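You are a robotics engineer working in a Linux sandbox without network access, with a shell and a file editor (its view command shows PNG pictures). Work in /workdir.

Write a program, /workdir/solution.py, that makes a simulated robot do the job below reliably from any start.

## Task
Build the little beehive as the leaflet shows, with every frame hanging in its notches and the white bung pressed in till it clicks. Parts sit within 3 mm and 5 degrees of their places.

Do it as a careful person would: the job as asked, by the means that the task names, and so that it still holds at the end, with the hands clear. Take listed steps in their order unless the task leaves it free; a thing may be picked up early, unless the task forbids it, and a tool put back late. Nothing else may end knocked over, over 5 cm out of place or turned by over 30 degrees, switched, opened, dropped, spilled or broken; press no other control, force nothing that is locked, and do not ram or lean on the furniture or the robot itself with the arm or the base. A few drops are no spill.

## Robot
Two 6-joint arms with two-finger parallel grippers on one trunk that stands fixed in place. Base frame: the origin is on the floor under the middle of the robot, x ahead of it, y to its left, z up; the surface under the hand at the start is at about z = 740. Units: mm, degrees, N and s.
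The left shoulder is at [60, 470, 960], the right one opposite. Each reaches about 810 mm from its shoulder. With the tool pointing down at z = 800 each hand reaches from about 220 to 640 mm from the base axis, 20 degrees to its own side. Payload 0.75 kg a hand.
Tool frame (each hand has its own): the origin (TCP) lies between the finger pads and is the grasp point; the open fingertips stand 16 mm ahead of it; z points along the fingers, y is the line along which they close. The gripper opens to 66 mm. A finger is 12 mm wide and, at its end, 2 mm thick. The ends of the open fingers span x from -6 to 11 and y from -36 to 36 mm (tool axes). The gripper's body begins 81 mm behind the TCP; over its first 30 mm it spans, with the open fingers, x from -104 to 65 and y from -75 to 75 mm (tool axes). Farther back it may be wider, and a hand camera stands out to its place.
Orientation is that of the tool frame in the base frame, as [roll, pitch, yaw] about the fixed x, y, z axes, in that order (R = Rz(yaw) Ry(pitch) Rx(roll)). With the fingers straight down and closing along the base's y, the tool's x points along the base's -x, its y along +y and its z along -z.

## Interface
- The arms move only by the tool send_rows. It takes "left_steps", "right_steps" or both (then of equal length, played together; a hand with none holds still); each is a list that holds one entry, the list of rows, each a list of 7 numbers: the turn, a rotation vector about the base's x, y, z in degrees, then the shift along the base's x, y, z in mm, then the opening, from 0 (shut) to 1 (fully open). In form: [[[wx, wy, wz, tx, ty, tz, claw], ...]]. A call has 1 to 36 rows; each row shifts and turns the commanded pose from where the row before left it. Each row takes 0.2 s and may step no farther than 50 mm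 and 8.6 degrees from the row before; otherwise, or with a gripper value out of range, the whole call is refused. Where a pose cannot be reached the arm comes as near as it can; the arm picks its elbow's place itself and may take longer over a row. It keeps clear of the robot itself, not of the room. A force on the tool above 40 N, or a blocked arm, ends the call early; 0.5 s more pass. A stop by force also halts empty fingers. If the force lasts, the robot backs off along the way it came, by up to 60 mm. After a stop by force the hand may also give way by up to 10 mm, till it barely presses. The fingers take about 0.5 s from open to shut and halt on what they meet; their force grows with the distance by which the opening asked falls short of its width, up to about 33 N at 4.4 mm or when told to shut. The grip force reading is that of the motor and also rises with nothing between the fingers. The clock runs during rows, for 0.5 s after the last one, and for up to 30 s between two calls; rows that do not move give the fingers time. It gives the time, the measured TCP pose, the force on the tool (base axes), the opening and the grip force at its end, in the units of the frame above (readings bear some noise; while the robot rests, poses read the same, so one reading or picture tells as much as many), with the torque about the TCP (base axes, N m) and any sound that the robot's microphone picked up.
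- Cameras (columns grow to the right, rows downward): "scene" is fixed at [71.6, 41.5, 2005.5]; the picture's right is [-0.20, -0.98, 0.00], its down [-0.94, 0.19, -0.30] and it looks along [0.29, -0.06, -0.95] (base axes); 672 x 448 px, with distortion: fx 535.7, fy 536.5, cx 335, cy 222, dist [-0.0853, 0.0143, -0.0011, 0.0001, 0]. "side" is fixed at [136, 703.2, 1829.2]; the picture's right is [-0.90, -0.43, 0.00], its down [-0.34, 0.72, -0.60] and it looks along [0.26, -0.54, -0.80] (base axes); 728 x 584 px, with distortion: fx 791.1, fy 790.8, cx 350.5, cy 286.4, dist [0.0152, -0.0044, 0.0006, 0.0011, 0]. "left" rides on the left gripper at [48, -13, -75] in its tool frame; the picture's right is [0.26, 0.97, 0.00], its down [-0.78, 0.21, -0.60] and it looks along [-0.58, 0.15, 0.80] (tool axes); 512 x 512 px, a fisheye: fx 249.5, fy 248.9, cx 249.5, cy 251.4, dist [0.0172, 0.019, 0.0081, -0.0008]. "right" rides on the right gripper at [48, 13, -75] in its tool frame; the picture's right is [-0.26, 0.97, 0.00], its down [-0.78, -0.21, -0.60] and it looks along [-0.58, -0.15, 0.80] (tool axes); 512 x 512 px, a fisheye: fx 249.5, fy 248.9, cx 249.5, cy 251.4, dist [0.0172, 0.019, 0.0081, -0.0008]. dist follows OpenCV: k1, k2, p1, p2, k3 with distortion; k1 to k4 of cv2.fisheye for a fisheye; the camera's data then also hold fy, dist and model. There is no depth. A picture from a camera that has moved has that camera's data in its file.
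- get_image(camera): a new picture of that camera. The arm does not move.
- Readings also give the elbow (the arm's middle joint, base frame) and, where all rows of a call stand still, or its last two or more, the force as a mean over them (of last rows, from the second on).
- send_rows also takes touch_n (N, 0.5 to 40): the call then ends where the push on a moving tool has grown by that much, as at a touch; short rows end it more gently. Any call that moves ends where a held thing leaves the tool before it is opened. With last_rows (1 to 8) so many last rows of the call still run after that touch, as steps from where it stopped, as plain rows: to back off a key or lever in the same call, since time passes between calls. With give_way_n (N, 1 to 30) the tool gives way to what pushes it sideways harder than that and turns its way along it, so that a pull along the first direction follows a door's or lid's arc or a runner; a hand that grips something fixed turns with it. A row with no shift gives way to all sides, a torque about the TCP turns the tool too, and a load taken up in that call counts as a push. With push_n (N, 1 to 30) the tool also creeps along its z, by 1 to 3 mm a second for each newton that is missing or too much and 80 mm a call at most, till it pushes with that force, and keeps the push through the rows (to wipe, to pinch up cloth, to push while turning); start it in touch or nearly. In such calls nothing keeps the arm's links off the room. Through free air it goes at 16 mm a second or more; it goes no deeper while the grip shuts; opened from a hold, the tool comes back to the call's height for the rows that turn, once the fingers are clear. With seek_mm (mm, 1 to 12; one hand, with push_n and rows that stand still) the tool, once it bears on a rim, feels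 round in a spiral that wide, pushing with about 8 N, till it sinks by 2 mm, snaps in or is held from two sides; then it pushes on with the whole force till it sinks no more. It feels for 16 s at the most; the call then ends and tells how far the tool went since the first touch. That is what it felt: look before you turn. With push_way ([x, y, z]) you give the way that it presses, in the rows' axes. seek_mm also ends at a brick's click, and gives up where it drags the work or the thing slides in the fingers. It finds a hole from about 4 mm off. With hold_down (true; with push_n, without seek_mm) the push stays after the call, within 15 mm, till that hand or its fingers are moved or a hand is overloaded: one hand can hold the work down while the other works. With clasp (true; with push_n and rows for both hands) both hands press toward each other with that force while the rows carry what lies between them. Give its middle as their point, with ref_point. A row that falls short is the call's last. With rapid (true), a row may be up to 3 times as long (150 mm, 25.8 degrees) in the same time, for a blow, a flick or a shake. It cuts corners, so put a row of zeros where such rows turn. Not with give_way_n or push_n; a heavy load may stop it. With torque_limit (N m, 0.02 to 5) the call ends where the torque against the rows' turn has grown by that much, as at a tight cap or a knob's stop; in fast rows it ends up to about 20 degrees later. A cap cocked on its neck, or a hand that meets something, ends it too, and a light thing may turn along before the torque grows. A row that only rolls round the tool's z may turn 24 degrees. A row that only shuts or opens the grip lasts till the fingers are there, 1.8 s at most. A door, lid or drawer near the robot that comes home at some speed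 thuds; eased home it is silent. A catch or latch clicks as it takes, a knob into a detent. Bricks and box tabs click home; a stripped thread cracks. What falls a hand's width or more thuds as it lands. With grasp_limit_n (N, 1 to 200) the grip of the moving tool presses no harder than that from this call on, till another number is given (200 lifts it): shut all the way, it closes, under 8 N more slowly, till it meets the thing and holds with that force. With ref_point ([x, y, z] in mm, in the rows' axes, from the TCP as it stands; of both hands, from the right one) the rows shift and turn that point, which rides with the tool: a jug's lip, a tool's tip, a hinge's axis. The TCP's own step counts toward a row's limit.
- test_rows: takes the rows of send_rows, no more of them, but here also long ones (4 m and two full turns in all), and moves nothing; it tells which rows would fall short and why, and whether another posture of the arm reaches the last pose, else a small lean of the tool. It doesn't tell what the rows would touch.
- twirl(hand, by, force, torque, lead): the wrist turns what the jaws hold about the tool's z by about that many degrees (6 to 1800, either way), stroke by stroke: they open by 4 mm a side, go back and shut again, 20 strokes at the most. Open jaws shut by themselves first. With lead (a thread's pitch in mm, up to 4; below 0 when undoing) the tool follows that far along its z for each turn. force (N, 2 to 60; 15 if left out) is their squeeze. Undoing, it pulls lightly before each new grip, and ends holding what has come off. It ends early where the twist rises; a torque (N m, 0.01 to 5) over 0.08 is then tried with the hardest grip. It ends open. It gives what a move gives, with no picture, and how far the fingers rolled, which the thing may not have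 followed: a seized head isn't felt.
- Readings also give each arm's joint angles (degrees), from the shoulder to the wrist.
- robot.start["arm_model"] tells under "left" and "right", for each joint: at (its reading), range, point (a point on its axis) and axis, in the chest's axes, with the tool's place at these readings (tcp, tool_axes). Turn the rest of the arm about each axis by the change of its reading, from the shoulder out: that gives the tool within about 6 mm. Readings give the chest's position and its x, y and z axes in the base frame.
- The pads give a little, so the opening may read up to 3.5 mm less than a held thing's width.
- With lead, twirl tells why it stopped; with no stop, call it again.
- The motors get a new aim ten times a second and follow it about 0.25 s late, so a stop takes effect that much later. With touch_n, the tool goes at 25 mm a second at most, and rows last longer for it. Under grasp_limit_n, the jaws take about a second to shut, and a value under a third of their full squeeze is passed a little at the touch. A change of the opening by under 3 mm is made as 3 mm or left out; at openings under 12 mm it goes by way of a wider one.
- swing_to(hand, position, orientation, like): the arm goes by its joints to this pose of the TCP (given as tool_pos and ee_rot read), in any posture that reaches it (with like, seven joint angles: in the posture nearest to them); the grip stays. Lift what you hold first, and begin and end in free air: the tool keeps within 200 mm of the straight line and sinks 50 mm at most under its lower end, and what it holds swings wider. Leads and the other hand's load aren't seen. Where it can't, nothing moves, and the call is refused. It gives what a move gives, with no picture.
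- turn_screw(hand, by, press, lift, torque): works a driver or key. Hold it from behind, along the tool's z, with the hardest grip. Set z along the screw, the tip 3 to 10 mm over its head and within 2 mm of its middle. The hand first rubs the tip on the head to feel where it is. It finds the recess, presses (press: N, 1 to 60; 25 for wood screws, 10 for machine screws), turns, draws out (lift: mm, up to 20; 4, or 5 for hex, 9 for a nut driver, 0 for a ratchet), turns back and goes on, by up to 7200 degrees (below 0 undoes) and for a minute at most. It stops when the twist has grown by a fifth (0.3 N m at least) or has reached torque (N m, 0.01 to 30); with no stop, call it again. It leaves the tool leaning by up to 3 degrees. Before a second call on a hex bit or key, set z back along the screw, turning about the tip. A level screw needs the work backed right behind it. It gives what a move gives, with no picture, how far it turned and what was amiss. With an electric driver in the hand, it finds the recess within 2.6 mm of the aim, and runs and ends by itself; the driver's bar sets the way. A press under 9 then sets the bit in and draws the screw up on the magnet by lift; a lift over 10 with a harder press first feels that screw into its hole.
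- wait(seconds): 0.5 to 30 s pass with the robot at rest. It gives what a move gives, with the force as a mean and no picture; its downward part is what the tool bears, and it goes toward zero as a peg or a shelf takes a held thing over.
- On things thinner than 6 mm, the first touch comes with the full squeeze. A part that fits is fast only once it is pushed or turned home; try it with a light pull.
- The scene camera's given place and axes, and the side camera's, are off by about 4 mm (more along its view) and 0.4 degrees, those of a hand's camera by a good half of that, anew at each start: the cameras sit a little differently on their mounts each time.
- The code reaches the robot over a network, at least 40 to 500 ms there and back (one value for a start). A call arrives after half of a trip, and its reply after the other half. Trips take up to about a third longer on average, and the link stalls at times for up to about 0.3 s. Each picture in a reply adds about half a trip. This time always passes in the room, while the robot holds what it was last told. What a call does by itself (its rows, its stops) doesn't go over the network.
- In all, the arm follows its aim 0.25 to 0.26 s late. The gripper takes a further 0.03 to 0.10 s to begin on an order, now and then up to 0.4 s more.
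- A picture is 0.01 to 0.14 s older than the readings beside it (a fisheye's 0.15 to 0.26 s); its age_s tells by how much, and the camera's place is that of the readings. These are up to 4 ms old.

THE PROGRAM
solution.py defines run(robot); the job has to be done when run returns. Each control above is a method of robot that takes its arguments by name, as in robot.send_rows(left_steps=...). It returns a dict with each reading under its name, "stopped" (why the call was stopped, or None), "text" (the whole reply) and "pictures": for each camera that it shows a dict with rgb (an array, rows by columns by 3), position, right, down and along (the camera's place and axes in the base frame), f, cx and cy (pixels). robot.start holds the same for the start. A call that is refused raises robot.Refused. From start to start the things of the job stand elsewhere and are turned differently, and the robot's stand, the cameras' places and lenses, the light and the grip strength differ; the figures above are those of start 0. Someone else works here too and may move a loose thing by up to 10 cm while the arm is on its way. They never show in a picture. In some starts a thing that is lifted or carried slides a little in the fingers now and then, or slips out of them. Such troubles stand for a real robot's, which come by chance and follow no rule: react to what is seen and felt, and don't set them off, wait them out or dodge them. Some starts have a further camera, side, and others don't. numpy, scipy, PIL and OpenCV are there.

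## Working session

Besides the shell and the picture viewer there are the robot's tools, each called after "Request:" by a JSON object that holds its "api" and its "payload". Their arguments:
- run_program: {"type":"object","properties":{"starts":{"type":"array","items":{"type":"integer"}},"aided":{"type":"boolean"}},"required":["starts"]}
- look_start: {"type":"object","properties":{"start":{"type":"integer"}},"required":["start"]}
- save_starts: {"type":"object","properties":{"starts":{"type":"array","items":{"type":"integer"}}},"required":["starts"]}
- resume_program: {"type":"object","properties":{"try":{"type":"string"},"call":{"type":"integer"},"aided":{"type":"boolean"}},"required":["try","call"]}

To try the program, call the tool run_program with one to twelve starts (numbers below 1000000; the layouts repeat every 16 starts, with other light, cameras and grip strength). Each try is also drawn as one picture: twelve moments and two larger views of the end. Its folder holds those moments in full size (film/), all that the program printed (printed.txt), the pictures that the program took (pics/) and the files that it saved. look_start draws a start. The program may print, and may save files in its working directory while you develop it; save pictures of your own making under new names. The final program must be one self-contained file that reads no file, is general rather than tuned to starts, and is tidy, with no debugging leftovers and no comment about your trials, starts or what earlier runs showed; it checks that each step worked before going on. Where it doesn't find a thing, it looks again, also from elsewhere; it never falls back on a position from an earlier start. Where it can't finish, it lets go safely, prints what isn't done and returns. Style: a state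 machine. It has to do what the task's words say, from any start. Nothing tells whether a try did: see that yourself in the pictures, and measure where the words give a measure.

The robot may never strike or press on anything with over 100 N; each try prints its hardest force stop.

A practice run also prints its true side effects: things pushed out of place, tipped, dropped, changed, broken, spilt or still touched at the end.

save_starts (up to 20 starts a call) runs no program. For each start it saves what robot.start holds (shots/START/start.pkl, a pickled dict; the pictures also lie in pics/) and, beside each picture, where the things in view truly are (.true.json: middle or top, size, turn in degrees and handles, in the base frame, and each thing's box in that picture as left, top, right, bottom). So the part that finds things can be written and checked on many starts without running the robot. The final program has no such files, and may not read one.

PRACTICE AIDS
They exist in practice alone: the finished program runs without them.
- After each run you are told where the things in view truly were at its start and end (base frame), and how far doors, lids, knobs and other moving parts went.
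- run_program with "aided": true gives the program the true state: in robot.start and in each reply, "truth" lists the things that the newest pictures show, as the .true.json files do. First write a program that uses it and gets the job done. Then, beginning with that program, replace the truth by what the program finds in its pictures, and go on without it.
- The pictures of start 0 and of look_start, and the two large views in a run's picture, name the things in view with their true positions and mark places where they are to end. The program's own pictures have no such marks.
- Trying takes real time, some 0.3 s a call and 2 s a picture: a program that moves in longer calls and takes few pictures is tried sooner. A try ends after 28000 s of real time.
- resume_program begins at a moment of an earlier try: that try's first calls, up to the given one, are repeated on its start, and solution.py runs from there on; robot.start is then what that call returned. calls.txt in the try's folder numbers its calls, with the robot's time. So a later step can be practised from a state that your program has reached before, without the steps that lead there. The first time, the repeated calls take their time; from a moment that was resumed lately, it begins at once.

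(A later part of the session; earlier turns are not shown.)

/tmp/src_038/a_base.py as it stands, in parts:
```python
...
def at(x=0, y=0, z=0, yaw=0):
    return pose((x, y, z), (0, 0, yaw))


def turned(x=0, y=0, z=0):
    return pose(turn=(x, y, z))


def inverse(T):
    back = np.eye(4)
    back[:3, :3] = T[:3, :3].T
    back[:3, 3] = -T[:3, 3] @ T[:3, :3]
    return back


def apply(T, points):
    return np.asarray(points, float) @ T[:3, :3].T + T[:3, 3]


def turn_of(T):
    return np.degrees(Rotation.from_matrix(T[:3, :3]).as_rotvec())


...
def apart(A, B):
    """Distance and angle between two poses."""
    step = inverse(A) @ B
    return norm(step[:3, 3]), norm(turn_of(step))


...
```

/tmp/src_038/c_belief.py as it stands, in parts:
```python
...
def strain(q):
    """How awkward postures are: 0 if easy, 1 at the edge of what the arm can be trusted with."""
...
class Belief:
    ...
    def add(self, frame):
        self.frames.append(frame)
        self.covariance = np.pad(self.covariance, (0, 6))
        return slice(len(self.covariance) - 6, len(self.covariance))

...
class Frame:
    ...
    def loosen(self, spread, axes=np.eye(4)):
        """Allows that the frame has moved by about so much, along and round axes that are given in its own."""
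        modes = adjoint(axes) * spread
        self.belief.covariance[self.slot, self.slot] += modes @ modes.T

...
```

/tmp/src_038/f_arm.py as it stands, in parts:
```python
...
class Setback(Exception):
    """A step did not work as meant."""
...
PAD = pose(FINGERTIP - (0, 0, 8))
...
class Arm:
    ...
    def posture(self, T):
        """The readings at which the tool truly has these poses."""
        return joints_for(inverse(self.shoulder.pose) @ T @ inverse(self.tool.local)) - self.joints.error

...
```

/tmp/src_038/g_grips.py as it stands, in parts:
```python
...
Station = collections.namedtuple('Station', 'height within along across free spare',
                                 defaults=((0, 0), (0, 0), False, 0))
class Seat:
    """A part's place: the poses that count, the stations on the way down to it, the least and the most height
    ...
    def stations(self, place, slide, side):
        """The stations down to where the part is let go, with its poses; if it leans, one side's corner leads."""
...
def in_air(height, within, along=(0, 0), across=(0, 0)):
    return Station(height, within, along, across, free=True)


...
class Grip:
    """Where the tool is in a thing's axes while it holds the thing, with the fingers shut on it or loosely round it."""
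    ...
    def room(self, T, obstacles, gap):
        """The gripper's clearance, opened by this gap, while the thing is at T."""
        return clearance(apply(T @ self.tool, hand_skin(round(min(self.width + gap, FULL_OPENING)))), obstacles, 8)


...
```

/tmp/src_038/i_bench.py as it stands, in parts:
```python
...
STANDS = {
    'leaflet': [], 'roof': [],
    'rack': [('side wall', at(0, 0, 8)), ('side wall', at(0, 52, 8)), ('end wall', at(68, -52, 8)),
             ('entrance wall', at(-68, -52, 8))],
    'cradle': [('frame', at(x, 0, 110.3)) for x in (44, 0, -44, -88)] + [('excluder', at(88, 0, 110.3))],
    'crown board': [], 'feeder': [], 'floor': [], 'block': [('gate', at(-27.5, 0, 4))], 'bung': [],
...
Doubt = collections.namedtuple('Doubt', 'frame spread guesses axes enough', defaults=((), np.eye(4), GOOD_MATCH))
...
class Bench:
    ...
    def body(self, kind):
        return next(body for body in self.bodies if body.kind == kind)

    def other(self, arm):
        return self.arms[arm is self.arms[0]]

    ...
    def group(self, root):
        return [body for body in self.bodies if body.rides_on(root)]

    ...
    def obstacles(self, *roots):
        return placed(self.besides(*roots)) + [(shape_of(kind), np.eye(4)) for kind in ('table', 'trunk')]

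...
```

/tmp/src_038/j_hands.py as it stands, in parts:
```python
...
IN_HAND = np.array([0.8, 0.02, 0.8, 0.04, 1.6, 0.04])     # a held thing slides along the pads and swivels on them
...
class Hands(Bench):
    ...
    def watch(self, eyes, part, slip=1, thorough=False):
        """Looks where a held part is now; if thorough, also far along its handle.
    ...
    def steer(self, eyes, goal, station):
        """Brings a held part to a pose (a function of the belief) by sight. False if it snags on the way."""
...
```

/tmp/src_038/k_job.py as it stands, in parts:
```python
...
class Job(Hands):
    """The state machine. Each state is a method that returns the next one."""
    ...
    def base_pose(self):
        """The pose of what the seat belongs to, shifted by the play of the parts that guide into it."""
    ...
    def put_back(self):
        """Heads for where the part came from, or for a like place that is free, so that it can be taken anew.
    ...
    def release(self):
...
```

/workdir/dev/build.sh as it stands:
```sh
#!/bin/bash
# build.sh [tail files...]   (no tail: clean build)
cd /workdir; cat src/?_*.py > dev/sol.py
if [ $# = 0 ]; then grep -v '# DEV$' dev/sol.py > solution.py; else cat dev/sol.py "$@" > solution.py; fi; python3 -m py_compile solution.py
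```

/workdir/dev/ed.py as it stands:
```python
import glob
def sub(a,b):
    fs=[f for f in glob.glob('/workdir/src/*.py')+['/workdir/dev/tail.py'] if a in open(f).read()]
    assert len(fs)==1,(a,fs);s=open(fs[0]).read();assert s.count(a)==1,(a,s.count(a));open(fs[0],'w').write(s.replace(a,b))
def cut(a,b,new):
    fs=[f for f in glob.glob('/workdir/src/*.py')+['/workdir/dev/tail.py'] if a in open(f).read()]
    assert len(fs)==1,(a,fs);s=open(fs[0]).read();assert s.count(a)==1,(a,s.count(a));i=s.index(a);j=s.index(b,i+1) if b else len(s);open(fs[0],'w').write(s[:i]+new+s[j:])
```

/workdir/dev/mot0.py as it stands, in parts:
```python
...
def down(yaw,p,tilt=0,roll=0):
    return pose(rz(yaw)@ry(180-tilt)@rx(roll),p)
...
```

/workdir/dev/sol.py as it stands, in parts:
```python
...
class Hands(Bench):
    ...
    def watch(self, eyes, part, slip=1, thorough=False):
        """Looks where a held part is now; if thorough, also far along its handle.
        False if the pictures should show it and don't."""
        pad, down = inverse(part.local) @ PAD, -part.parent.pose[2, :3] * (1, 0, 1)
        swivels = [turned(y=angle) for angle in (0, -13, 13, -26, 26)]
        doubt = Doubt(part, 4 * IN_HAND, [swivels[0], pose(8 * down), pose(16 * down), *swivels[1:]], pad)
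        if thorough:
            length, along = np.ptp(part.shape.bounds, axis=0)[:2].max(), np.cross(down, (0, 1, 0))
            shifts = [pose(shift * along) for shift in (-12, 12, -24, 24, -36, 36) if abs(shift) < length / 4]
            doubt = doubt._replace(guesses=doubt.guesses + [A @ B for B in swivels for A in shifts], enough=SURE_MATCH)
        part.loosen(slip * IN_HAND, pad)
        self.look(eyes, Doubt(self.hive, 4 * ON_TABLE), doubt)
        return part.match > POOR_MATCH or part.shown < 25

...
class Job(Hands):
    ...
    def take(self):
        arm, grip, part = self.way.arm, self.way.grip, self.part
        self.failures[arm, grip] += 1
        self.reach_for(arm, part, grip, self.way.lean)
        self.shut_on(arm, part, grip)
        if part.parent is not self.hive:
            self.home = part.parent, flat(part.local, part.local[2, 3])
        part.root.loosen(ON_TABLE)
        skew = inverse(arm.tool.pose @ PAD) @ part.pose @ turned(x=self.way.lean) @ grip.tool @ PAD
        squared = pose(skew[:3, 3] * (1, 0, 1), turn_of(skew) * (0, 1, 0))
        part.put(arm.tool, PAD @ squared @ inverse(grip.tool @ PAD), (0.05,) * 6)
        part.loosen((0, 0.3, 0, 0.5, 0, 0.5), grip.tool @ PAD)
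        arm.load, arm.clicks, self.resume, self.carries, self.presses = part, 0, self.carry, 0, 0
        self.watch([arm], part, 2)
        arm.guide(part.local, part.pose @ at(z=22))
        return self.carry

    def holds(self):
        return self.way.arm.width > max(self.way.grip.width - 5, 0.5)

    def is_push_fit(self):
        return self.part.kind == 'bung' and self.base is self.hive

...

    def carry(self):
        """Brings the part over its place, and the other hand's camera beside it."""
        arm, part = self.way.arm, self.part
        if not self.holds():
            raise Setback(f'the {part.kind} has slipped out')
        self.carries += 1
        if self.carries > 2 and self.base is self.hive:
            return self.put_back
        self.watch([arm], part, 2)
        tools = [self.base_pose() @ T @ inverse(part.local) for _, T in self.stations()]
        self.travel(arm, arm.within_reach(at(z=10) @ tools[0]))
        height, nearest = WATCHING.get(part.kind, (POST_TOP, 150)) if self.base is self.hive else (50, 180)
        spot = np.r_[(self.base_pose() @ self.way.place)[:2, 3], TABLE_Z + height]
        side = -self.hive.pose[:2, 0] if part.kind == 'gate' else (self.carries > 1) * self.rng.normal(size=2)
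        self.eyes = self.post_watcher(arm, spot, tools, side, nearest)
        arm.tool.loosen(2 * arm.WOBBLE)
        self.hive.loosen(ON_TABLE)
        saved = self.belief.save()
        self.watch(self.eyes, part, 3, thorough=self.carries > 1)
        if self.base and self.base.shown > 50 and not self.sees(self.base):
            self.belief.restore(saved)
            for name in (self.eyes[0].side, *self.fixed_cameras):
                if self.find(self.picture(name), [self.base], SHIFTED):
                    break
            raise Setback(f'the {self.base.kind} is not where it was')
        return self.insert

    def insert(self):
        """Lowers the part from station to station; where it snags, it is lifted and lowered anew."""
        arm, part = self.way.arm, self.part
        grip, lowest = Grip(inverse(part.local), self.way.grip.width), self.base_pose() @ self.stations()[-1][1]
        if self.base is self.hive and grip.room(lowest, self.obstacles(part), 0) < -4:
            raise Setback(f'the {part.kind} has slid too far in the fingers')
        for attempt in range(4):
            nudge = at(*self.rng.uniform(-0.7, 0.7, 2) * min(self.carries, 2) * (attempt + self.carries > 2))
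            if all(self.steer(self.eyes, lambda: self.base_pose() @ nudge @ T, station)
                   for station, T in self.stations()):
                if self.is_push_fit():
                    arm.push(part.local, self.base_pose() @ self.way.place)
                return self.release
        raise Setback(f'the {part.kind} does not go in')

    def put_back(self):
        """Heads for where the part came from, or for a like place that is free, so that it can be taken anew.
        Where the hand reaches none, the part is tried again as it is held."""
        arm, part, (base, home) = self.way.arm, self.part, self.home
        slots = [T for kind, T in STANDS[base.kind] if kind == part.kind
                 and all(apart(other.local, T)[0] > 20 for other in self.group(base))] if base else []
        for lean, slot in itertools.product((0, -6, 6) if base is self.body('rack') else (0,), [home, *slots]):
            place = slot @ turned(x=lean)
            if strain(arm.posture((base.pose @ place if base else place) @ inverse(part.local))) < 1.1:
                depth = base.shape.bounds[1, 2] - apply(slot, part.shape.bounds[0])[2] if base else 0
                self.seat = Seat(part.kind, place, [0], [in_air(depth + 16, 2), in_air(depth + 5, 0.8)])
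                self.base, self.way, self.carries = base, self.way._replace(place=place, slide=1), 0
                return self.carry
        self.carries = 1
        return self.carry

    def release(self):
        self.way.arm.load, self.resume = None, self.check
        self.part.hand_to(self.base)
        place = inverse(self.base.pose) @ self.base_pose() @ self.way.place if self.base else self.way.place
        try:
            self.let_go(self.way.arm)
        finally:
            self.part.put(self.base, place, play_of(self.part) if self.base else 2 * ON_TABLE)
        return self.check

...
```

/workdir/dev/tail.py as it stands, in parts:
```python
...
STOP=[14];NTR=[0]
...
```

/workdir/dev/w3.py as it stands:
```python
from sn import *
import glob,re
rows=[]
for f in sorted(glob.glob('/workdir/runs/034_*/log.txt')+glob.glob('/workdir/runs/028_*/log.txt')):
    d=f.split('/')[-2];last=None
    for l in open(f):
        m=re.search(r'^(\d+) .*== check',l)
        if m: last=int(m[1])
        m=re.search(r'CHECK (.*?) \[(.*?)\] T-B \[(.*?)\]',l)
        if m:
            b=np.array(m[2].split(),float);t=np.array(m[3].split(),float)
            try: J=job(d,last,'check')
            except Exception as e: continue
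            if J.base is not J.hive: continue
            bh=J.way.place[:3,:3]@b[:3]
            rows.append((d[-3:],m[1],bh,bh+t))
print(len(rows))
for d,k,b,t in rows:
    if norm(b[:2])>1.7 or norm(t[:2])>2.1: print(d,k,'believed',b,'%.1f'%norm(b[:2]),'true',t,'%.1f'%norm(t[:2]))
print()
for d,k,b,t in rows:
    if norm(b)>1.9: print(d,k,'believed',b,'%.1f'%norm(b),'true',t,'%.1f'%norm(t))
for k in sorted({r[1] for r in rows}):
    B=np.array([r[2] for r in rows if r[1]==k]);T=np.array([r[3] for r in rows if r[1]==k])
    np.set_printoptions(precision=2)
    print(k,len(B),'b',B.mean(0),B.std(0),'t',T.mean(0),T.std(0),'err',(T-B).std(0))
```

```bash
cd /workdir/dev; export OMP_NUM_THREADS=1 OPENBLAS_NUM_THREADS=1; python3 - <<'E'
from ed import *
sub("""        swivels = [turned(y=angle) for angle in (0, -13, 13, -26, 26)]
        doubt = Doubt(part, 4 * IN_HAND, [swivels[0]""","""        spread = IN_HAND * (1, 1, 1, 1, 0.15 if part.kind == 'bung' else 1, 1)      # the bung gives no leverage
        swivels = [turned(y=angle) for angle in (0, -13, 13, -26, 26)]
        doubt = Doubt(part, 4 * spread, [swivels[0]""")
sub("part.loosen(slip * IN_HAND, pad)","part.loosen(slip * spread, pad)")
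sub("""    def is_push_fit(self):""","""    def swivel(self):
        return turn_of(self.part.local @ self.way.grip.tool)[1]

    def is_badly_held(self):
        \"\"\"Whether a part for the hive has slid or swivelled so far in the fingers that it must be taken anew.\"\"\"
        if self.base is not self.hive:
            return False
        grip = Grip(inverse(self.part.local), self.way.grip.width)
        return (grip.room(self.aim(*self.stations()[-1]), self.obstacles(self.part), 0) < -4
                or abs(self.swivel()) > 10 and self.setbacks < self.PATIENCE / 2)

    def is_push_fit(self):""")
sub("""    def carry(self):""","""    def drooping(self, T, free):
        \"\"\"A pose for the held part, with the swivel that it has in the fingers; in free air it is no lower for that.\"\"\"
        pad, corners = inverse(self.part.local) @ PAD, self.part.shape.corners
        swivelled = T @ pad @ turned(y=self.swivel()) @ inverse(pad)
        return at(z=free * (apply(T, corners)[:, 2].min() - apply(swivelled, corners)[:, 2].min())) @ swivelled

    def aim(self, station, T):
        \"\"\"The part's pose at a station. It may droop over the table or the rack, which right it as it comes down.\"\"\"
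        T = self.base_pose() @ T
        return self.drooping(T, station.free) if self.base in (None, self.body('rack')) else T

    def carry(self):""")
sub("""        if self.carries > 2 and self.base is self.hive:
            return self.put_back
        self.watch([arm], part, 2)
        tools = [self.base_pose() @ T @ inverse(part.local) for _, T in self.stations()]
""","""        self.watch([arm], part, 2)
        if self.carries > 2 and self.base is self.hive or self.carries > 1 and self.is_badly_held():
            return self.put_back
        tools = [self.aim(station, T) @ inverse(part.local) for station, T in self.stations()]
""")
sub("""        grip, lowest = Grip(inverse(part.local), self.way.grip.width), self.base_pose() @ self.stations()[-1][1]
        if self.base is self.hive and grip.room(lowest, self.obstacles(part), 0) < -4:
            raise Setback(f'the {part.kind} has slid too far in the fingers')
        for attempt in range(4):
""","""        for attempt in range(4):
            if self.is_badly_held():
                raise Setback(f'the {part.kind} has shifted too far in the fingers')
""")
sub("""            if all(self.steer(self.eyes, lambda: self.base_pose() @ nudge @ T, station)
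                   for station, T in self.stations()):""","""            if all(self.steer(self.eyes, lambda: self.aim(station, nudge @ T), station)
                   for station, T in self.stations()):""")
cut("    def put_back(self):","    def release(self):",'''    def put_back(self):
        """Heads for where the part came from, or for a like place that is free, so that it can be taken anew.
        Where the hand reaches none, the part is tried again as it is held."""
        arm, part, (base, home), rack = self.way.arm, self.part, self.home, self.body('rack')
        slots = [T for kind, T in STANDS[base.kind] if kind == part.kind
                 and all(apart(other.local, T)[0] > 20 for other in self.group(base))] if base else []
        self.carries = 0
        for lean, slot in itertools.product((0, -6, 6) if base is rack else (0,), [home, *slots]):
            place = slot @ turned(x=lean)
            T = base.pose @ place if base else place
            T = self.drooping(T, False) if base in (None, rack) else T
            if strain(arm.posture(T @ inverse(part.local))) < 1.1:
                depth = base.shape.bounds[1, 2] - apply(slot, part.shape.bounds[0])[2] if base else 0
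                approach = [in_air(depth + 16, 2), in_air(depth + 5, 0.8), Station(depth + 4, 2.5)]
                self.seat, self.base = Seat(part.kind, place, [0], approach), base
                self.way = self.way._replace(place=place, slide=1)
                break
        return self.carry

''')
E
./build.sh dev/tail.py; awk 'length>120' ../src/*.py; ./rs 038_start224/insert0072 1
```

```text
(no output)
```

Request:
{"api": "resume_program", "payload": {"try": "038_start224", "call": 72, "aided": true}}

```text
start 224: the program ran to its end; ended at 398 s after 131 calls; force stops 0; side effects: none; picture: runs/039_start224/film.png
truly, at the start (base frame, mm): hive floor middle [544.0, -142.0, 809.0], turned -170.0 degrees; notched side wall middle [572.0, 195.0, 798.0], turned -84.0 degrees; notched side wall middle [624.0, 200.0, 798.0], turned -84.0 degrees; end wall middle [527.0, 123.0, 798.0], turned -84.0 degrees; entrance wall middle [510.0, 258.0, 798.0], turned -84.0 degrees; wax frame middle [383.0, 355.0, 808.0], turned -84.0 degrees; wax frame middle [387.0, 311.0, 808.0], turned -84.0 degrees; wax frame middle [391.0, 267.0, 808.0], turned -84.0 degrees; wax frame middle [396.0, 224.0, 808.0], turned -84.0 degrees; queen excluder middle [400.0, 180.0, 802.0], turned -84.0 degrees; candy feeder middle [353.0, -162.0, 782.0], turned -1.0 degrees; entrance gate middle [317.0, 52.0, 770.0], turned -80.0 degrees; crown board middle [364.0, -383.0, 751.0], turned -86.0 degrees; hive roof middle [581.0, -421.0, 768.0], turned 85.0 degrees; feed hole bung middle [479.0, 6.0, 750.0], turned -103.0 degrees; frame cradle middle [391.0, 267.0, 791.0], turned -84.0 degrees
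truly, at the end (base frame, mm): hive floor middle [568.0, -130.0, 809.0], turned -50.0 degrees; notched side wall middle [628.0, -105.0, 802.0], turned -50.0 degrees; notched side wall middle [624.0, 200.0, 798.0], turned -84.0 degrees; end wall middle [527.0, 123.0, 798.0], turned -84.0 degrees; entrance wall middle [510.0, 258.0, 798.0], turned -84.0 degrees; wax frame middle [383.0, 355.0, 808.0], turned -84.0 degrees; wax frame middle [387.0, 311.0, 808.0], turned -84.0 degrees; wax frame middle [391.0, 267.0, 808.0], turned -84.0 degrees; wax frame middle [396.0, 224.0, 808.0], turned -84.0 degrees; queen excluder middle [400.0, 180.0, 802.0], turned -84.0 degrees; candy feeder middle [353.0, -162.0, 782.0], turned -1.0 degrees; entrance gate middle [317.0, 52.0, 770.0], turned -80.0 degrees; crown board middle [364.0, -383.0, 751.0], turned -86.0 degrees; hive roof middle [581.0, -421.0, 768.0], turned 85.0 degrees; feed hole bung middle [479.0, 6.0, 750.0], turned -103.0 degrees; beehive leaflet middle [841.0, -168.0, 873.0], turned -98.0 degrees
Setback: the side wall has shifted too far in the fingers
Not fitted: side wall, end wall, entrance wall, gate, feeder, excluder, frame, frame, frame, frame, crown board, bung, roof
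```

```bash
cd /workdir/dev; grep -v look $(ls -d ../runs/* | tail -1)/log.txt | cut -c1-170 | sed 's/  */ /g'
```

```text
72 t0 RESUMED 038_start224/insert0072
72 t0 == survey side wall 
72 t0 == insert side wall 
72 t0 TROUBLE the side wall has shifted too far in the fingers
72 t0 == recover side wall 
77 t189 == carry side wall 
78 t189 == put_back side wall 
78 t189 == carry side wall 
83 t202 == insert side wall 
88 t208 steer z57 miss [ 0.3 -0.2 -1.0 0.5 -0.2 0.1] hand [20.0 2.2 17.1] Fz 0.0 T-B [-1.3 -0.8 0.2] tilt 17
94 t217 steer z47 miss [0.1 0.5 0.4 0.1 0.1 0.3] hand [19.9 2.3 17.4] Fz 0.5 T-B [-1.3 -0.9 -0.6] tilt 18
100 t226 steer z47 miss [ 0.1 -0.3 -1.2 0.1 0.5 0.1] hand [19.7 2.4 17.7] Fz -1.7 T-B [-1.8 -0.6 -0.3] tilt 19
103 t230 steer z7 miss [ 2.0 0.3 -0.5 0.1 0.0 0.2] hand [21.2 6.8 11.6] Fz 0.7 T-B [ 0.5 -2.9 6.7] tilt 7
106 t233 steer z-2 miss [-2.7 1.0 6.1 0.0 -0.3 0.1] hand [17.7 4.8 3.8] Fz 0.8 T-B [-1.3 -1.8 0.0] tilt 3
109 t237 steer z43 miss [ 1.4 -1.6 -13.7 -0.1 0.2 -0.1] hand [19.3 3.2 8.6] Fz -4.5 T-B [-1.7 -1.7 -0.2] tilt 9
112 t240 steer z33 miss [ 0.5 0.4 -2.8 -0.0 -0.2 0.1] hand [19.5 3.1 9.4] Fz -3.0 T-B [-1.1 -1.9 0.6] tilt 10
115 t243 steer z10 miss [-0.3 -0.8 0.2 -0.1 -0.1 0.1] hand [19.1 3.5 7.2] Fz 0.5 T-B [-0.7 -2.7 0.8] tilt 7
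118 t246 steer z-0 miss [-0.0 0.8 1.8 0.1 -0.1 0.0] hand [18.4 4.3 1.8] Fz 0.1 T-B [-0.9 -2.3 0.9] tilt 1
118 t246 == release side wall 
121 t252 == check side wall 
124 t257 CHECK side wall [-0.5 0.2 -1.1 0.2 -0.4 -0.1] T-B [-1.1 -1.0 1.4] tilt 0
124 t257 == choose side wall 
125 t257 plan 29 [ 567.9 -122.8 -50.3] end->(528,-93,55) gat->(528,-183,-5) exc->(528,-73,32)
125 t257 == take side wall left grip [-56.9 0.0 89.6] tilt 60 lean 0 slide 40.0 cost 2.1
142 t304 == carry side wall 
148 t322 == insert side wall 
154 t332 steer z140 miss [ 2.0 0.3 2.2 -0.1 -1.3 0.2] hand [-2.9 -1.1 2.5] Fz 1.9 T-B [-1.7 0.1 -3.0] tilt 3
160 t341 steer z140 miss [ -3.3 -0.0 -11.1 -0.0 1.8 -0.1] hand [-2.3 -0.7 3.5] Fz 1.3 T-B [-1.2 0.2 -0.9] tilt 5
165 t348 steer z140 miss [-1.1 2.1 -0.6 0.1 0.4 -0.1] hand [-2.2 -0.5 3.6] Fz -2.2 T-B [-0.9 0.6 -0.4] tilt 4
169 t353 steer z140 miss [-0.5 0.6 -0.5 0.1 0.5 0.3] hand [-2.1 -0.5 3.9] Fz -0.3 T-B [-0.7 -0.0 -0.4] tilt 4
175 t362 steer z140 miss [0.4 0.5 2.7 0.2 0.1 0.0] hand [-1.9 -0.4 3.9] Fz -4.3 T-B [-0.7 -0.5 0.4] tilt 3
179 t367 steer z127 miss [ 0.8 -0.4 -0.8 -0.1 -0.2 0.0] hand [-1.8 -0.5 3.8] Fz -0.9 T-B [-1.1 0.2 0.4] tilt 3
185 t376 steer z125 miss [-0.2 0.1 -0.2 0.4 -0.8 -0.1] hand [-1.7 -0.5 3.8] Fz -1.7 T-B [-0.9 0.3 -0.3] tilt 3
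188 t379 steer z112 miss [-0.8 -0.2 1.1 -0.1 -0.0 0.1] hand [-1.7 -0.3 3.8] Fz -1.6 T-B [-1.1 0.0 -0.0] tilt 2
191 t383 steer z88 miss [ 0.5 0.2 -0.8 0.1 -0.1 0.1] hand [-1.8 -0.6 3.7] Fz -0.8 T-B [-0.7 0.3 -0.2] tilt 0
194 t386 steer z45 miss [-0.1 0.7 -1.2 0.2 0.8 0.4] hand [-1.6 -0.6 3.8] Fz -2.0 T-B [-0.9 -0.0 0.2] tilt 1
197 t390 steer z40 miss [-0.6 0.3 -0.3 0.0 1.1 -0.3] hand [-1.5 -0.3 3.1] Fz -0.6 T-B [-0.2 -0.9 -0.7] tilt 2
197 t390 == release side wall 
200 t396 == check side wall 
203 t397 CHECK side wall [ 0.3 0.6 0.0 0.3 -0.3 -0.3] T-B [-0.7 -0.3 -0.0] tilt 0
203 t397 == choose side wall 
203 t397 END cpu 26.32
```

```bash
cd /workdir/dev; export OMP_NUM_THREADS=1 OPENBLAS_NUM_THREADS=1; cat chaos.py; sed -i "s#glob.glob('/workdir/runs/034_\*/log.txt')+glob.glob('/workdir/runs/028_\*/log.txt')#glob.glob(f'/workdir/runs/{sys.argv[1]}_*/log.txt')#" w3.py; sed -i '/^print()$/,$d' w3.py; python3 w3.py 038; ./rs 038_start226/choose0779 1; ls ../runs/038_start226/choose07*
```

```text
# ---- self-made troubles, to exercise the recovery paths
STOP[0]=45;_state=dev_state;_steer=dev_steer;DONE=set();G=[None]
def shove(J,b):
    g=G[0]
    for i in range(300):
        T=at(*g.uniform(-75,75,2))@b.pose@at(yaw=g.uniform(-20,20))
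        if norm((T-b.pose)[:2,3])>35 and TableMap(placed(J.besides(b,*(a.tool for a in J.arms))),J.table).room(np.array([[*apply(T,b.shape.bounds.mean(0))[:2],yaw_of(T)]]),np.ptp(b.shape.bounds,axis=0)[:2]/2)[0]>10:
            log('TROUBLE CHAOS shove',b.kind,(T-b.pose)[:2,3]);b.local=T;return
def drop(arm):
    log('TROUBLE CHAOS drop',arm.load.kind);arm.open_to(arm.width+6);arm.open_to(0)
    if arm.width<1: arm.command_known=False;raise Setback('left the tool')
def once(key,p):
    if key in DONE: return False
    DONE.add(key);return G[0].random()<p
def dev_state(J,state):
    if G[0] is None: G[0]=np.random.default_rng(int(abs(J.robot.start['left_tool_pos'][0])*10))
    _state(J,state)
    if state.__name__=='take' and once(('t',J.part.kind),P_SHOVE): shove(J,J.part.root)
_carry=Job.carry
def carry(J):
    if once(('d',J.part.kind),P_DROP*(.3 if 'wall' in J.part.kind else 1)): drop(J.way.arm)
    if J.base is J.hive and once(('h',J.part.kind),P_HIVE): shove(J,J.hive)
    return _carry(J)
Job.carry=carry
def dev_steer(J,arm,goal):
    _steer(J,arm,goal)
    if 8<goal[2,3]-TABLE_Z-J.way.place[2,3]%TABLE_Z<60 and once(('s',J.part.kind),P_SEAT): drop(arm)
P_SHOVE,P_DROP,P_HIVE,P_SEAT=.25,.35,.12,.15
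166
229 side wall believed [0.8 0.4 0.1] 0.9 true [2.4 0.1 0.0] 2.4
229 excluder believed [-1.0  0.5  0.1] 1.1 true [-1.7  1.3  0.0] 2.1
230 frame believed [0.5 1.7 0.4] 1.8 true [ 0.2  1.8 -0.5] 1.8
230 bung believed [-0.1  1.0  0.3] 1.0 true [-0.7  2.0  0.0] 2.1
230 bung believed [0.1 0.9 0.1] 0.9 true [-0.7  2.0  0.0] 2.1
231 frame believed [1.5 1.6 0.1] 2.2 true [ 0.9  2.3 -0.5] 2.5
231 frame believed [1.5 0.7 0.2] 1.7 true [34.9  2.2 -0.5] 35.0
231 frame believed [ 1.3 -0.0  0.2] 1.3 true [35.0  0.5 -0.5] 35.0
231 frame believed [ 1.5 -0.6 -0.1] 1.6 true [34.9 -0.1 -0.5] 34.9
232 feeder believed [-0.2  0.3  4.2] 0.4 true [-2.1  0.6  4.0] 2.2
234 frame believed [-1.1 -1.3  0.3] 1.7 true [-1.7 -1.3 -0.5] 2.1
235 side wall believed [1.1 0.1 0.1] 1.1 true [2.1 0.3 0.0] 2.1
235 entrance wall believed [1.3 0.4 0.2] 1.4 true [2.1 0.7 0.0] 2.2
../runs/038_start226/choose0727.pkl
../runs/038_start226/choose0779.pkl
```

Request:
{"api": "resume_program", "payload": {"try": "038_start226", "call": 779, "aided": true}}

```text
start 226: the program ran to its end; ended at 1484 s after 76 calls; force stops 0; side effects: none; picture: runs/040_start226/film.png
truly, at the start (base frame, mm): hive floor middle [566.0, -108.0, 809.0], turned -90.0 degrees; notched side wall middle [549.0, 217.0, 798.0], turned -92.0 degrees; notched side wall middle [601.0, 215.0, 798.0], turned -92.0 degrees; end wall middle [495.0, 150.0, 798.0], turned -92.0 degrees; entrance wall middle [495.0, 286.0, 798.0], turned -92.0 degrees; wax frame middle [356.0, 319.0, 808.0], turned -86.0 degrees; wax frame middle [359.0, 275.0, 808.0], turned -86.0 degrees; wax frame middle [362.0, 231.0, 808.0], turned -86.0 degrees; wax frame middle [365.0, 187.0, 808.0], turned -86.0 degrees; queen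 excluder middle [368.0, 143.0, 802.0], turned -86.0 degrees; candy feeder middle [427.0, 5.0, 782.0], turned -14.0 degrees; entrance gate middle [315.0, -48.0, 770.0], turned -78.0 degrees; crown board middle [450.0, -450.0, 751.0], turned -67.0 degrees; hive roof middle [685.0, -490.0, 768.0], turned -92.0 degrees; feed hole bung middle [410.0, -192.0, 750.0], turned 35.0 degrees; small parts block middle [331.0, -73.0, 753.0], turned -78.0 degrees
truly, at the end (base frame, mm): hive floor middle [506.0, -29.0, 809.0], turned 17.0 degrees; notched side wall middle [507.0, 37.0, 802.0], turned 17.0 degrees; notched side wall middle [543.0, -82.0, 802.0], turned 17.0 degrees; end wall middle [627.0, 9.0, 802.0], turned -73.0 degrees; entrance wall middle [419.0, -56.0, 802.0], turned -73.0 degrees; wax frame middle [451.0, -46.0, 809.0], turned -164.0 degrees; wax frame middle [484.0, -36.0, 809.0], turned -163.0 degrees; wax frame middle [515.0, -26.0, 809.0], turned -163.0 degrees; wax frame middle [548.0, -15.0, 809.0], turned -163.0 degrees; queen excluder middle [571.0, -8.0, 803.0], turned -163.0 degrees; candy feeder middle [600.0, -2.0, 794.0], turned -163.0 degrees; entrance gate middle [406.0, -59.0, 778.0], turned -73.0 degrees; crown board middle [525.0, -23.0, 863.0], turned 18.0 degrees; hive roof middle [685.0, -490.0, 768.0], turned -92.0 degrees; feed hole bung middle [598.0, 0.0, 862.0], turned -20.0 degrees; slotted board middle [549.0, 217.0, 750.0], turned -92.0 degrees
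Not fitted: roof
```

```bash
cd /workdir/dev; grep -v look $(ls -d ../runs/* | tail -1)/log.txt | cut -c1-170 | sed 's/  */ /g'
```

```text
779 t0 RESUMED 038_start226/choose0779
779 t0 == survey crown board 
779 t0 == choose crown board 
780 t0 plan 1 [499.5 -25.9 16.8] 
780 t0 == take bung right grip [ 0.0 7.5 27.8] tilt 40 lean 0 slide 0.0 cost 0.2
790 t1379 == carry bung 
795 t1388 == insert bung 
801 t1397 steer z35 miss [ 0.8 -0.2 -1.8 0.2 -0.2 0.0] hand [-0.3 -1.1 -0.4] Fz 1.1 T-B [-0.5 1.5 -1.2] tilt 1
806 t1404 steer z10 miss [-0.0 0.1 -1.0 0.1 0.1 0.0] hand [-0.4 -1.2 -0.2] Fz 0.7 T-B [ 0.1 1.0 -1.0] tilt 0
809 t1406 steer z5 miss [ 0.0 -0.9 2.1 -0.1 0.2 0.1] hand [-0.5 -0.9 0.1] Fz 1.1 T-B [ 0.5 1.1 -0.6] tilt 0
812 t1409 steer z5 miss [-0.1 -1.7 0.6 -0.3 -0.0 0.1] hand [-0.4 -0.2 0.2] Fz 6.3 T-B [-0.2 0.8 -0.1] tilt 1
824 t1432 >> {'heard': 'snap'}
824 t1432 == release bung 
827 t1438 == check bung 
830 t1439 CHECK bung [-0.3 0.7 0.4 0.1 0.1 -0.0] T-B [0.9 1.4 0.6] tilt 1
830 t1439 == press bung 
852 t1482 == check bung 
855 t1483 CHECK bung [-0.2 0.5 -0.1 0.7 0.5 -0.0] T-B [0.7 1.1 0.1] tilt 0
855 t1483 == choose bung 
855 t1483 END cpu 6.46
```

```bash
cd /workdir/dev; cat > chaos2.py <<'E'

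# ---- forces a put-back once for each kind
STOP[0]=45;DONE=set();_bad=Job.is_badly_held;_pb=Job.put_back
Job.is_badly_held=lambda J: _bad(J) or J.base is J.hive and J.part.kind not in DONE
def put_back(J):
    DONE.add(J.part.kind);return _pb(J)
Job.put_back=put_back
E
./build.sh dev/tail.py dev/chaos2.py
```

```text
(no output)
```

Request:
{"api": "run_program", "payload": {"starts": [236,237,238,239,240,246], "aided": true}}

```text
start 236: the program ran to its end; ended at 2869 s after 1471 calls; force stops 0; side effects: none; picture: runs/041_start236/film.png
truly, at the start (base frame, mm): hive floor middle [563.0, -114.0, 809.0], turned -95.0 degrees; notched side wall middle [601.0, 224.0, 798.0], turned -92.0 degrees; notched side wall middle [653.0, 222.0, 798.0], turned -92.0 degrees; end wall middle [547.0, 158.0, 798.0], turned -92.0 degrees; entrance wall middle [548.0, 294.0, 798.0], turned -92.0 degrees; wax frame middle [374.0, 315.0, 808.0], turned -84.0 degrees; wax frame middle [379.0, 271.0, 808.0], turned -84.0 degrees; wax frame middle [384.0, 228.0, 808.0], turned -84.0 degrees; wax frame middle [389.0, 184.0, 808.0], turned -84.0 degrees; queen excluder middle [393.0, 140.0, 802.0], turned -84.0 degrees; candy feeder middle [436.0, -195.0, 782.0], turned -176.0 degrees; entrance gate middle [313.0, -62.0, 770.0], turned -91.0 degrees; crown board middle [399.0, -403.0, 751.0], turned -87.0 degrees; hive roof middle [604.0, -433.0, 768.0], turned -91.0 degrees; feed hole bung middle [431.0, -49.0, 750.0], turned -78.0 degrees; small parts block middle [323.0, -89.0, 753.0], turned -91.0 degrees
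truly, at the end (base frame, mm): hive floor middle [544.0, -66.0, 809.0], turned -127.0 degrees; notched side wall middle [582.0, -120.0, 802.0], turned -127.0 degrees; notched side wall middle [483.0, -44.0, 802.0], turned -127.0 degrees; end wall middle [468.0, -167.0, 802.0], turned -37.0 degrees; entrance wall middle [600.0, 7.0, 802.0], turned 143.0 degrees; wax frame middle [579.0, -20.0, 809.0], turned -127.0 degrees; wax frame middle [558.0, -47.0, 809.0], turned -127.0 degrees; wax frame middle [539.0, -74.0, 809.0], turned -127.0 degrees; wax frame middle [517.0, -101.0, 809.0], turned -127.0 degrees; queen excluder middle [502.0, -120.0, 803.0], turned -127.0 degrees; candy feeder middle [486.0, -143.0, 794.0], turned -127.0 degrees; entrance gate middle [608.0, 17.0, 778.0], turned 143.0 degrees; crown board middle [533.0, -82.0, 863.0], turned -127.0 degrees; hive roof middle [533.0, -82.0, 876.0], turned -127.0 degrees; feed hole bung middle [487.0, -143.0, 862.0], turned -100.0 degrees
Setback: the side wall has shifted too far in the fingers
Setback: the end wall has shifted too far in the fingers
Setback: the entrance wall has shifted too far in the fingers
Setback: the gate has shifted too far in the fingers
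Setback: the feeder has shifted too far in the fingers
Setback: the excluder has shifted too far in the fingers
Setback: the frame has shifted too far in the fingers
Setback: the crown board has shifted too far in the fingers
Setback: the bung has shifted too far in the fingers
Setback: the roof has shifted too far in the fingers
The hive is built.

start 237: the program ran to its end; ended at 2790 s after 1426 calls; force stops 0; side effects: none; picture: runs/041_start237/film.png
truly, at the start (base frame, mm): hive floor middle [477.0, -13.0, 809.0], turned -87.0 degrees; notched side wall middle [559.0, 341.0, 798.0], turned -98.0 degrees; notched side wall middle [611.0, 334.0, 798.0], turned -98.0 degrees; end wall middle [498.0, 282.0, 798.0], turned -98.0 degrees; entrance wall middle [514.0, 417.0, 798.0], turned -98.0 degrees; wax frame middle [358.0, 418.0, 808.0], turned -84.0 degrees; wax frame middle [363.0, 374.0, 808.0], turned -84.0 degrees; wax frame middle [367.0, 331.0, 808.0], turned -84.0 degrees; wax frame middle [372.0, 287.0, 808.0], turned -84.0 degrees; queen excluder middle [377.0, 243.0, 802.0], turned -84.0 degrees; candy feeder middle [325.0, -109.0, 782.0], turned 168.0 degrees; entrance gate middle [314.0, 82.0, 770.0], turned -91.0 degrees; crown board middle [428.0, -415.0, 751.0], turned -103.0 degrees; hive roof middle [624.0, -385.0, 768.0], turned 90.0 degrees; feed hole bung middle [600.0, -65.0, 750.0], turned 21.0 degrees; frame cradle middle [367.0, 331.0, 791.0], turned -84.0 degrees
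truly, at the end (base frame, mm): hive floor middle [447.0, 68.0, 809.0], turned -94.0 degrees; notched side wall middle [508.0, 42.0, 802.0], turned -94.0 degrees; notched side wall middle [384.0, 52.0, 802.0], turned -94.0 degrees; end wall middle [438.0, -58.0, 802.0], turned -4.0 degrees; entrance wall middle [454.0, 158.0, 802.0], turned 176.0 degrees; wax frame middle [451.0, 126.0, 809.0], turned -94.0 degrees; wax frame middle [449.0, 91.0, 809.0], turned -95.0 degrees; wax frame middle [446.0, 57.0, 809.0], turned -94.0 degrees; wax frame middle [446.0, 23.0, 809.0], turned -95.0 degrees; queen excluder middle [442.0, -2.0, 803.0], turned -94.0 degrees; candy feeder middle [441.0, -28.0, 794.0], turned 86.0 degrees; entrance gate middle [454.0, 172.0, 778.0], turned 176.0 degrees; crown board middle [446.0, 49.0, 863.0], turned -94.0 degrees; hive roof middle [445.0, 48.0, 876.0], turned -94.0 degrees; feed hole bung middle [441.0, -27.0, 862.0], turned 35.0 degrees; frame cradle middle [367.0, 331.0, 791.0], turned -84.0 degrees
Setback: the side wall has shifted too far in the fingers
Setback: the left arm stopped: stopped in row 8 (left hand): the held thing left the tool; the commanded pose is now the measured one
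Setback: the end wall has shifted too far in the fingers
Setback: the entrance wall has shifted too far in the fingers
Setback: the gate has shifted too far in the fingers
Setback: the feeder has shifted too far in the fingers
Setback: the right arm stopped: stopped in row 6 (right hand): the held thing left the tool; the commanded pose is now the measured one
Setback: the excluder has shifted too far in the fingers
Setback: the frame has shifted too far in the fingers
Setback: the crown board has shifted too far in the fingers
Setback: the bung has shifted too far in the fingers
Setback: the roof has shifted too far in the fingers
The hive is built.

start 238: the program ran to its end; ended at 2196 s after 1368 calls; force stops 0; side effects: none; picture: runs/041_start238/film.png
truly, at the start (base frame, mm): hive floor middle [567.0, -21.0, 809.0], turned 88.0 degrees; notched side wall middle [585.0, 338.0, 798.0], turned -87.0 degrees; notched side wall middle [637.0, 340.0, 798.0], turned -87.0 degrees; end wall middle [536.0, 267.0, 798.0], turned -87.0 degrees; entrance wall middle [525.0, 403.0, 798.0], turned -87.0 degrees; wax frame middle [408.0, 393.0, 808.0], turned -101.0 degrees; wax frame middle [399.0, 349.0, 808.0], turned -101.0 degrees; wax frame middle [391.0, 306.0, 808.0], turned -101.0 degrees; wax frame middle [383.0, 263.0, 808.0], turned -101.0 degrees; queen excluder middle [375.0, 220.0, 802.0], turned -101.0 degrees; candy feeder middle [314.0, -96.0, 782.0], turned -174.0 degrees; entrance gate middle [403.0, 105.0, 770.0], turned -120.0 degrees; crown board middle [357.0, -321.0, 751.0], turned -89.0 degrees; hive roof middle [573.0, -337.0, 768.0], turned -101.0 degrees; feed hole bung middle [435.0, -148.0, 750.0], turned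 139.0 degrees; frame cradle middle [391.0, 306.0, 791.0], turned -101.0 degrees
truly, at the end (base frame, mm): hive floor middle [517.0, 38.0, 809.0], turned -104.0 degrees; notched side wall middle [573.0, 5.0, 802.0], turned -104.0 degrees; notched side wall middle [452.0, 33.0, 802.0], turned -104.0 degrees; end wall middle [488.0, -85.0, 802.0], turned -14.0 degrees; entrance wall middle [539.0, 127.0, 802.0], turned 166.0 degrees; wax frame middle [532.0, 94.0, 809.0], turned -103.0 degrees; wax frame middle [523.0, 62.0, 809.0], turned -103.0 degrees; wax frame middle [515.0, 29.0, 809.0], turned -103.0 degrees; wax frame middle [507.0, -4.0, 809.0], turned -103.0 degrees; queen excluder middle [501.0, -28.0, 803.0], turned -103.0 degrees; candy feeder middle [495.0, -57.0, 794.0], turned -104.0 degrees; entrance gate middle [543.0, 140.0, 778.0], turned 166.0 degrees; hive roof middle [513.0, 20.0, 876.0], turned -104.0 degrees; frame cradle middle [392.0, 306.0, 791.0], turned -100.0 degrees
Setback: the side wall has shifted too far in the fingers
Setback: the end wall has shifted too far in the fingers
Setback: the entrance wall has shifted too far in the fingers
Setback: the gate has shifted too far in the fingers
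Setback: the feeder has shifted too far in the fingers
Setback: the excluder has shifted too far in the fingers
Setback: the frame has shifted too far in the fingers
Setback: the crown board has shifted too far in the fingers
Setback: the bung has shifted too far in the fingers
Setback: the roof has shifted too far in the fingers
The hive is built.

start 239: the program ran to its end; ended at 2474 s after 1376 calls; force stops 0; side effects: none; picture: runs/041_start239/film.png
truly, at the start (base frame, mm): hive floor middle [537.0, -52.0, 809.0], turned -3.0 degrees; notched side wall middle [584.0, 314.0, 798.0], turned -106.0 degrees; notched side wall middle [634.0, 299.0, 798.0], turned -106.0 degrees; end wall middle [515.0, 263.0, 798.0], turned -106.0 degrees; entrance wall middle [549.0, 395.0, 798.0], turned -106.0 degrees; wax frame middle [366.0, 415.0, 808.0], turned -88.0 degrees; wax frame middle [368.0, 371.0, 808.0], turned -88.0 degrees; wax frame middle [369.0, 327.0, 808.0], turned -88.0 degrees; wax frame middle [371.0, 283.0, 808.0], turned -88.0 degrees; queen excluder middle [373.0, 239.0, 802.0], turned -88.0 degrees; candy feeder middle [326.0, -113.0, 782.0], turned 16.0 degrees; entrance gate middle [323.0, 138.0, 770.0], turned -80.0 degrees; crown board middle [355.0, -337.0, 751.0], turned -95.0 degrees; hive roof middle [599.0, -363.0, 768.0], turned 26.0 degrees; feed hole bung middle [497.0, 78.0, 750.0], turned 94.0 degrees; frame cradle middle [369.0, 327.0, 791.0], turned -88.0 degrees
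truly, at the end (base frame, mm): hive floor middle [410.0, -34.0, 809.0], turned 4.0 degrees; notched side wall middle [427.0, 29.0, 802.0], turned 4.0 degrees; notched side wall middle [435.0, -95.0, 802.0], turned 4.0 degrees; end wall middle [537.0, -26.0, 802.0], turned -86.0 degrees; entrance wall middle [319.0, -40.0, 802.0], turned -86.0 degrees; wax frame middle [352.0, -38.0, 809.0], turned -176.0 degrees; wax frame middle [386.0, -34.0, 809.0], turned -176.0 degrees; wax frame middle [421.0, -33.0, 809.0], turned -176.0 degrees; wax frame middle [455.0, -30.0, 809.0], turned -176.0 degrees; queen excluder middle [479.0, -29.0, 803.0], turned -176.0 degrees; candy feeder middle [508.0, -28.0, 794.0], turned 4.0 degrees; entrance gate middle [306.0, -41.0, 778.0], turned -86.0 degrees; crown board middle [430.0, -33.0, 863.0], turned 4.0 degrees; hive roof middle [431.0, -32.0, 876.0], turned 4.0 degrees; feed hole bung middle [506.0, -27.0, 862.0], turned 157.0 degrees; frame cradle middle [369.0, 327.0, 791.0], turned -88.0 degrees
Setback: the side wall has shifted too far in the fingers
Setback: the end wall has shifted too far in the fingers
Setback: the entrance wall has shifted too far in the fingers
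Setback: the gate has shifted too far in the fingers
Setback: the feeder has shifted too far in the fingers
Setback: the excluder has shifted too far in the fingers
Setback: the frame has shifted too far in the fingers
Setback: the crown board has shifted too far in the fingers
Setback: the bung has shifted too far in the fingers
Setback: the roof has shifted too far in the fingers
The hive is built.

start 240: the program ran to its end; ended at 3369 s after 1559 calls; force stops 0; side effects: none; picture: runs/041_start240/film.png
truly, at the start (base frame, mm): hive floor middle [544.0, -141.0, 809.0], turned -170.0 degrees; notched side wall middle [572.0, 196.0, 798.0], turned -84.0 degrees; notched side wall middle [624.0, 201.0, 798.0], turned -84.0 degrees; end wall middle [527.0, 123.0, 798.0], turned -84.0 degrees; entrance wall middle [510.0, 258.0, 798.0], turned -84.0 degrees; wax frame middle [383.0, 355.0, 808.0], turned -84.0 degrees; wax frame middle [387.0, 311.0, 808.0], turned -84.0 degrees; wax frame middle [391.0, 267.0, 808.0], turned -84.0 degrees; wax frame middle [396.0, 224.0, 808.0], turned -84.0 degrees; queen excluder middle [400.0, 180.0, 802.0], turned -84.0 degrees; candy feeder middle [353.0, -162.0, 782.0], turned -1.0 degrees; entrance gate middle [317.0, 52.0, 770.0], turned -80.0 degrees; crown board middle [364.0, -383.0, 751.0], turned -86.0 degrees; hive roof middle [581.0, -421.0, 768.0], turned 85.0 degrees; feed hole bung middle [479.0, 6.0, 750.0], turned -103.0 degrees; small parts block middle [332.0, 27.0, 753.0], turned -80.0 degrees
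truly, at the end (base frame, mm): hive floor middle [430.0, -85.0, 809.0], turned 30.0 degrees; notched side wall middle [418.0, -21.0, 802.0], turned 30.0 degrees; notched side wall middle [480.0, -129.0, 802.0], turned 30.0 degrees; end wall middle [541.0, -22.0, 802.0], turned -60.0 degrees; entrance wall middle [351.0, -130.0, 802.0], turned -60.0 degrees; wax frame middle [411.0, -97.0, 809.0], turned -150.0 degrees; wax frame middle [441.0, -81.0, 809.0], turned -150.0 degrees; wax frame middle [470.0, -63.0, 809.0], turned -150.0 degrees; queen excluder middle [492.0, -51.0, 803.0], turned 30.0 degrees; candy feeder middle [514.0, -37.0, 794.0], turned -150.0 degrees; entrance gate middle [340.0, -136.0, 778.0], turned -60.0 degrees; crown board middle [448.0, -74.0, 863.0], turned 30.0 degrees; hive roof middle [448.0, -74.0, 876.0], turned -151.0 degrees; feed hole bung middle [514.0, -37.0, 862.0], turned 75.0 degrees
Setback: the side wall has shifted too far in the fingers
Setback: the left arm stopped: stopped in row 5 (left hand): the held thing left the tool; the commanded pose is now the measured one
Setback: the end wall has shifted too far in the fingers
Setback: the entrance wall has shifted too far in the fingers
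Setback: the gate has shifted too far in the fingers
Setback: the left hand finds no free way out
Setback: the left hand finds no free way out
Setback: the left hand finds no free way out
Setback: the left hand finds no free way out
Setback: the feeder has shifted too far in the fingers
Setback: the excluder has shifted too far in the fingers
Setback: the frame has shifted too far in the fingers
Setback: the crown board is not where it was
Setback: the crown board has shifted too far in the fingers
Setback: the bung has shifted too far in the fingers
Setback: the roof has shifted too far in the fingers
The hive is built.

start 246: the program ran to its end; ended at 2213 s after 1389 calls; force stops 0; side effects: none; picture: runs/041_start246/film.png
truly, at the start (base frame, mm): hive floor middle [529.0, -8.0, 809.0], turned -120.0 degrees; notched side wall middle [604.0, 336.0, 798.0], turned -87.0 degrees; notched side wall middle [656.0, 339.0, 798.0], turned -87.0 degrees; end wall middle [556.0, 265.0, 798.0], turned -87.0 degrees; entrance wall middle [544.0, 400.0, 798.0], turned -87.0 degrees; wax frame middle [407.0, 383.0, 808.0], turned -99.0 degrees; wax frame middle [400.0, 340.0, 808.0], turned -99.0 degrees; wax frame middle [393.0, 296.0, 808.0], turned -99.0 degrees; wax frame middle [387.0, 253.0, 808.0], turned -99.0 degrees; queen excluder middle [380.0, 209.0, 802.0], turned -99.0 degrees; candy feeder middle [333.0, -95.0, 782.0], turned 165.0 degrees; entrance gate middle [325.0, 122.0, 770.0], turned -87.0 degrees; crown board middle [374.0, -360.0, 751.0], turned -99.0 degrees; hive roof middle [586.0, -350.0, 768.0], turned -81.0 degrees; feed hole bung middle [325.0, 4.0, 750.0], turned 79.0 degrees; small parts block middle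 [337.0, 95.0, 753.0], turned -87.0 degrees
truly, at the end (base frame, mm): hive floor middle [483.0, 63.0, 809.0], turned -119.0 degrees; notched side wall middle [527.0, 15.0, 802.0], turned -119.0 degrees; notched side wall middle [419.0, 76.0, 802.0], turned -119.0 degrees; end wall middle [421.0, -48.0, 802.0], turned -29.0 degrees; entrance wall middle [528.0, 142.0, 802.0], turned 151.0 degrees; wax frame middle [511.0, 114.0, 809.0], turned -119.0 degrees; wax frame middle [496.0, 82.0, 809.0], turned -120.0 degrees; wax frame middle [478.0, 54.0, 809.0], turned -119.0 degrees; wax frame middle [462.0, 24.0, 809.0], turned -119.0 degrees; queen excluder middle [449.0, 4.0, 803.0], turned -119.0 degrees; candy feeder middle [437.0, -22.0, 794.0], turned -119.0 degrees; entrance gate middle [535.0, 154.0, 778.0], turned 151.0 degrees; crown board middle [474.0, 46.0, 863.0], turned -119.0 degrees; hive roof middle [475.0, 46.0, 876.0], turned -119.0 degrees; feed hole bung middle [437.0, -20.0, 862.0], turned 152.0 degrees; frame cradle middle [393.0, 296.0, 791.0], turned -99.0 degrees
Setback: the side wall has shifted too far in the fingers
Setback: the end wall has shifted too far in the fingers
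Setback: the entrance wall has shifted too far in the fingers
Setback: the gate has shifted too far in the fingers
Setback: the feeder has shifted too far in the fingers
Setback: the excluder has shifted too far in the fingers
Setback: the frame has shifted too far in the fingers
Setback: the crown board has shifted too far in the fingers
Setback: the right arm stopped: stopped in row 5 (right hand): the held thing left the tool; the commanded pose is now the measured one
Setback: the right arm stopped: stopped in row 8 (right hand): the held thing left the tool; the commanded pose is now the measured one
Setback: the bung has shifted too far in the fingers
Setback: the roof has shifted too far in the fingers
The hive is built.
```

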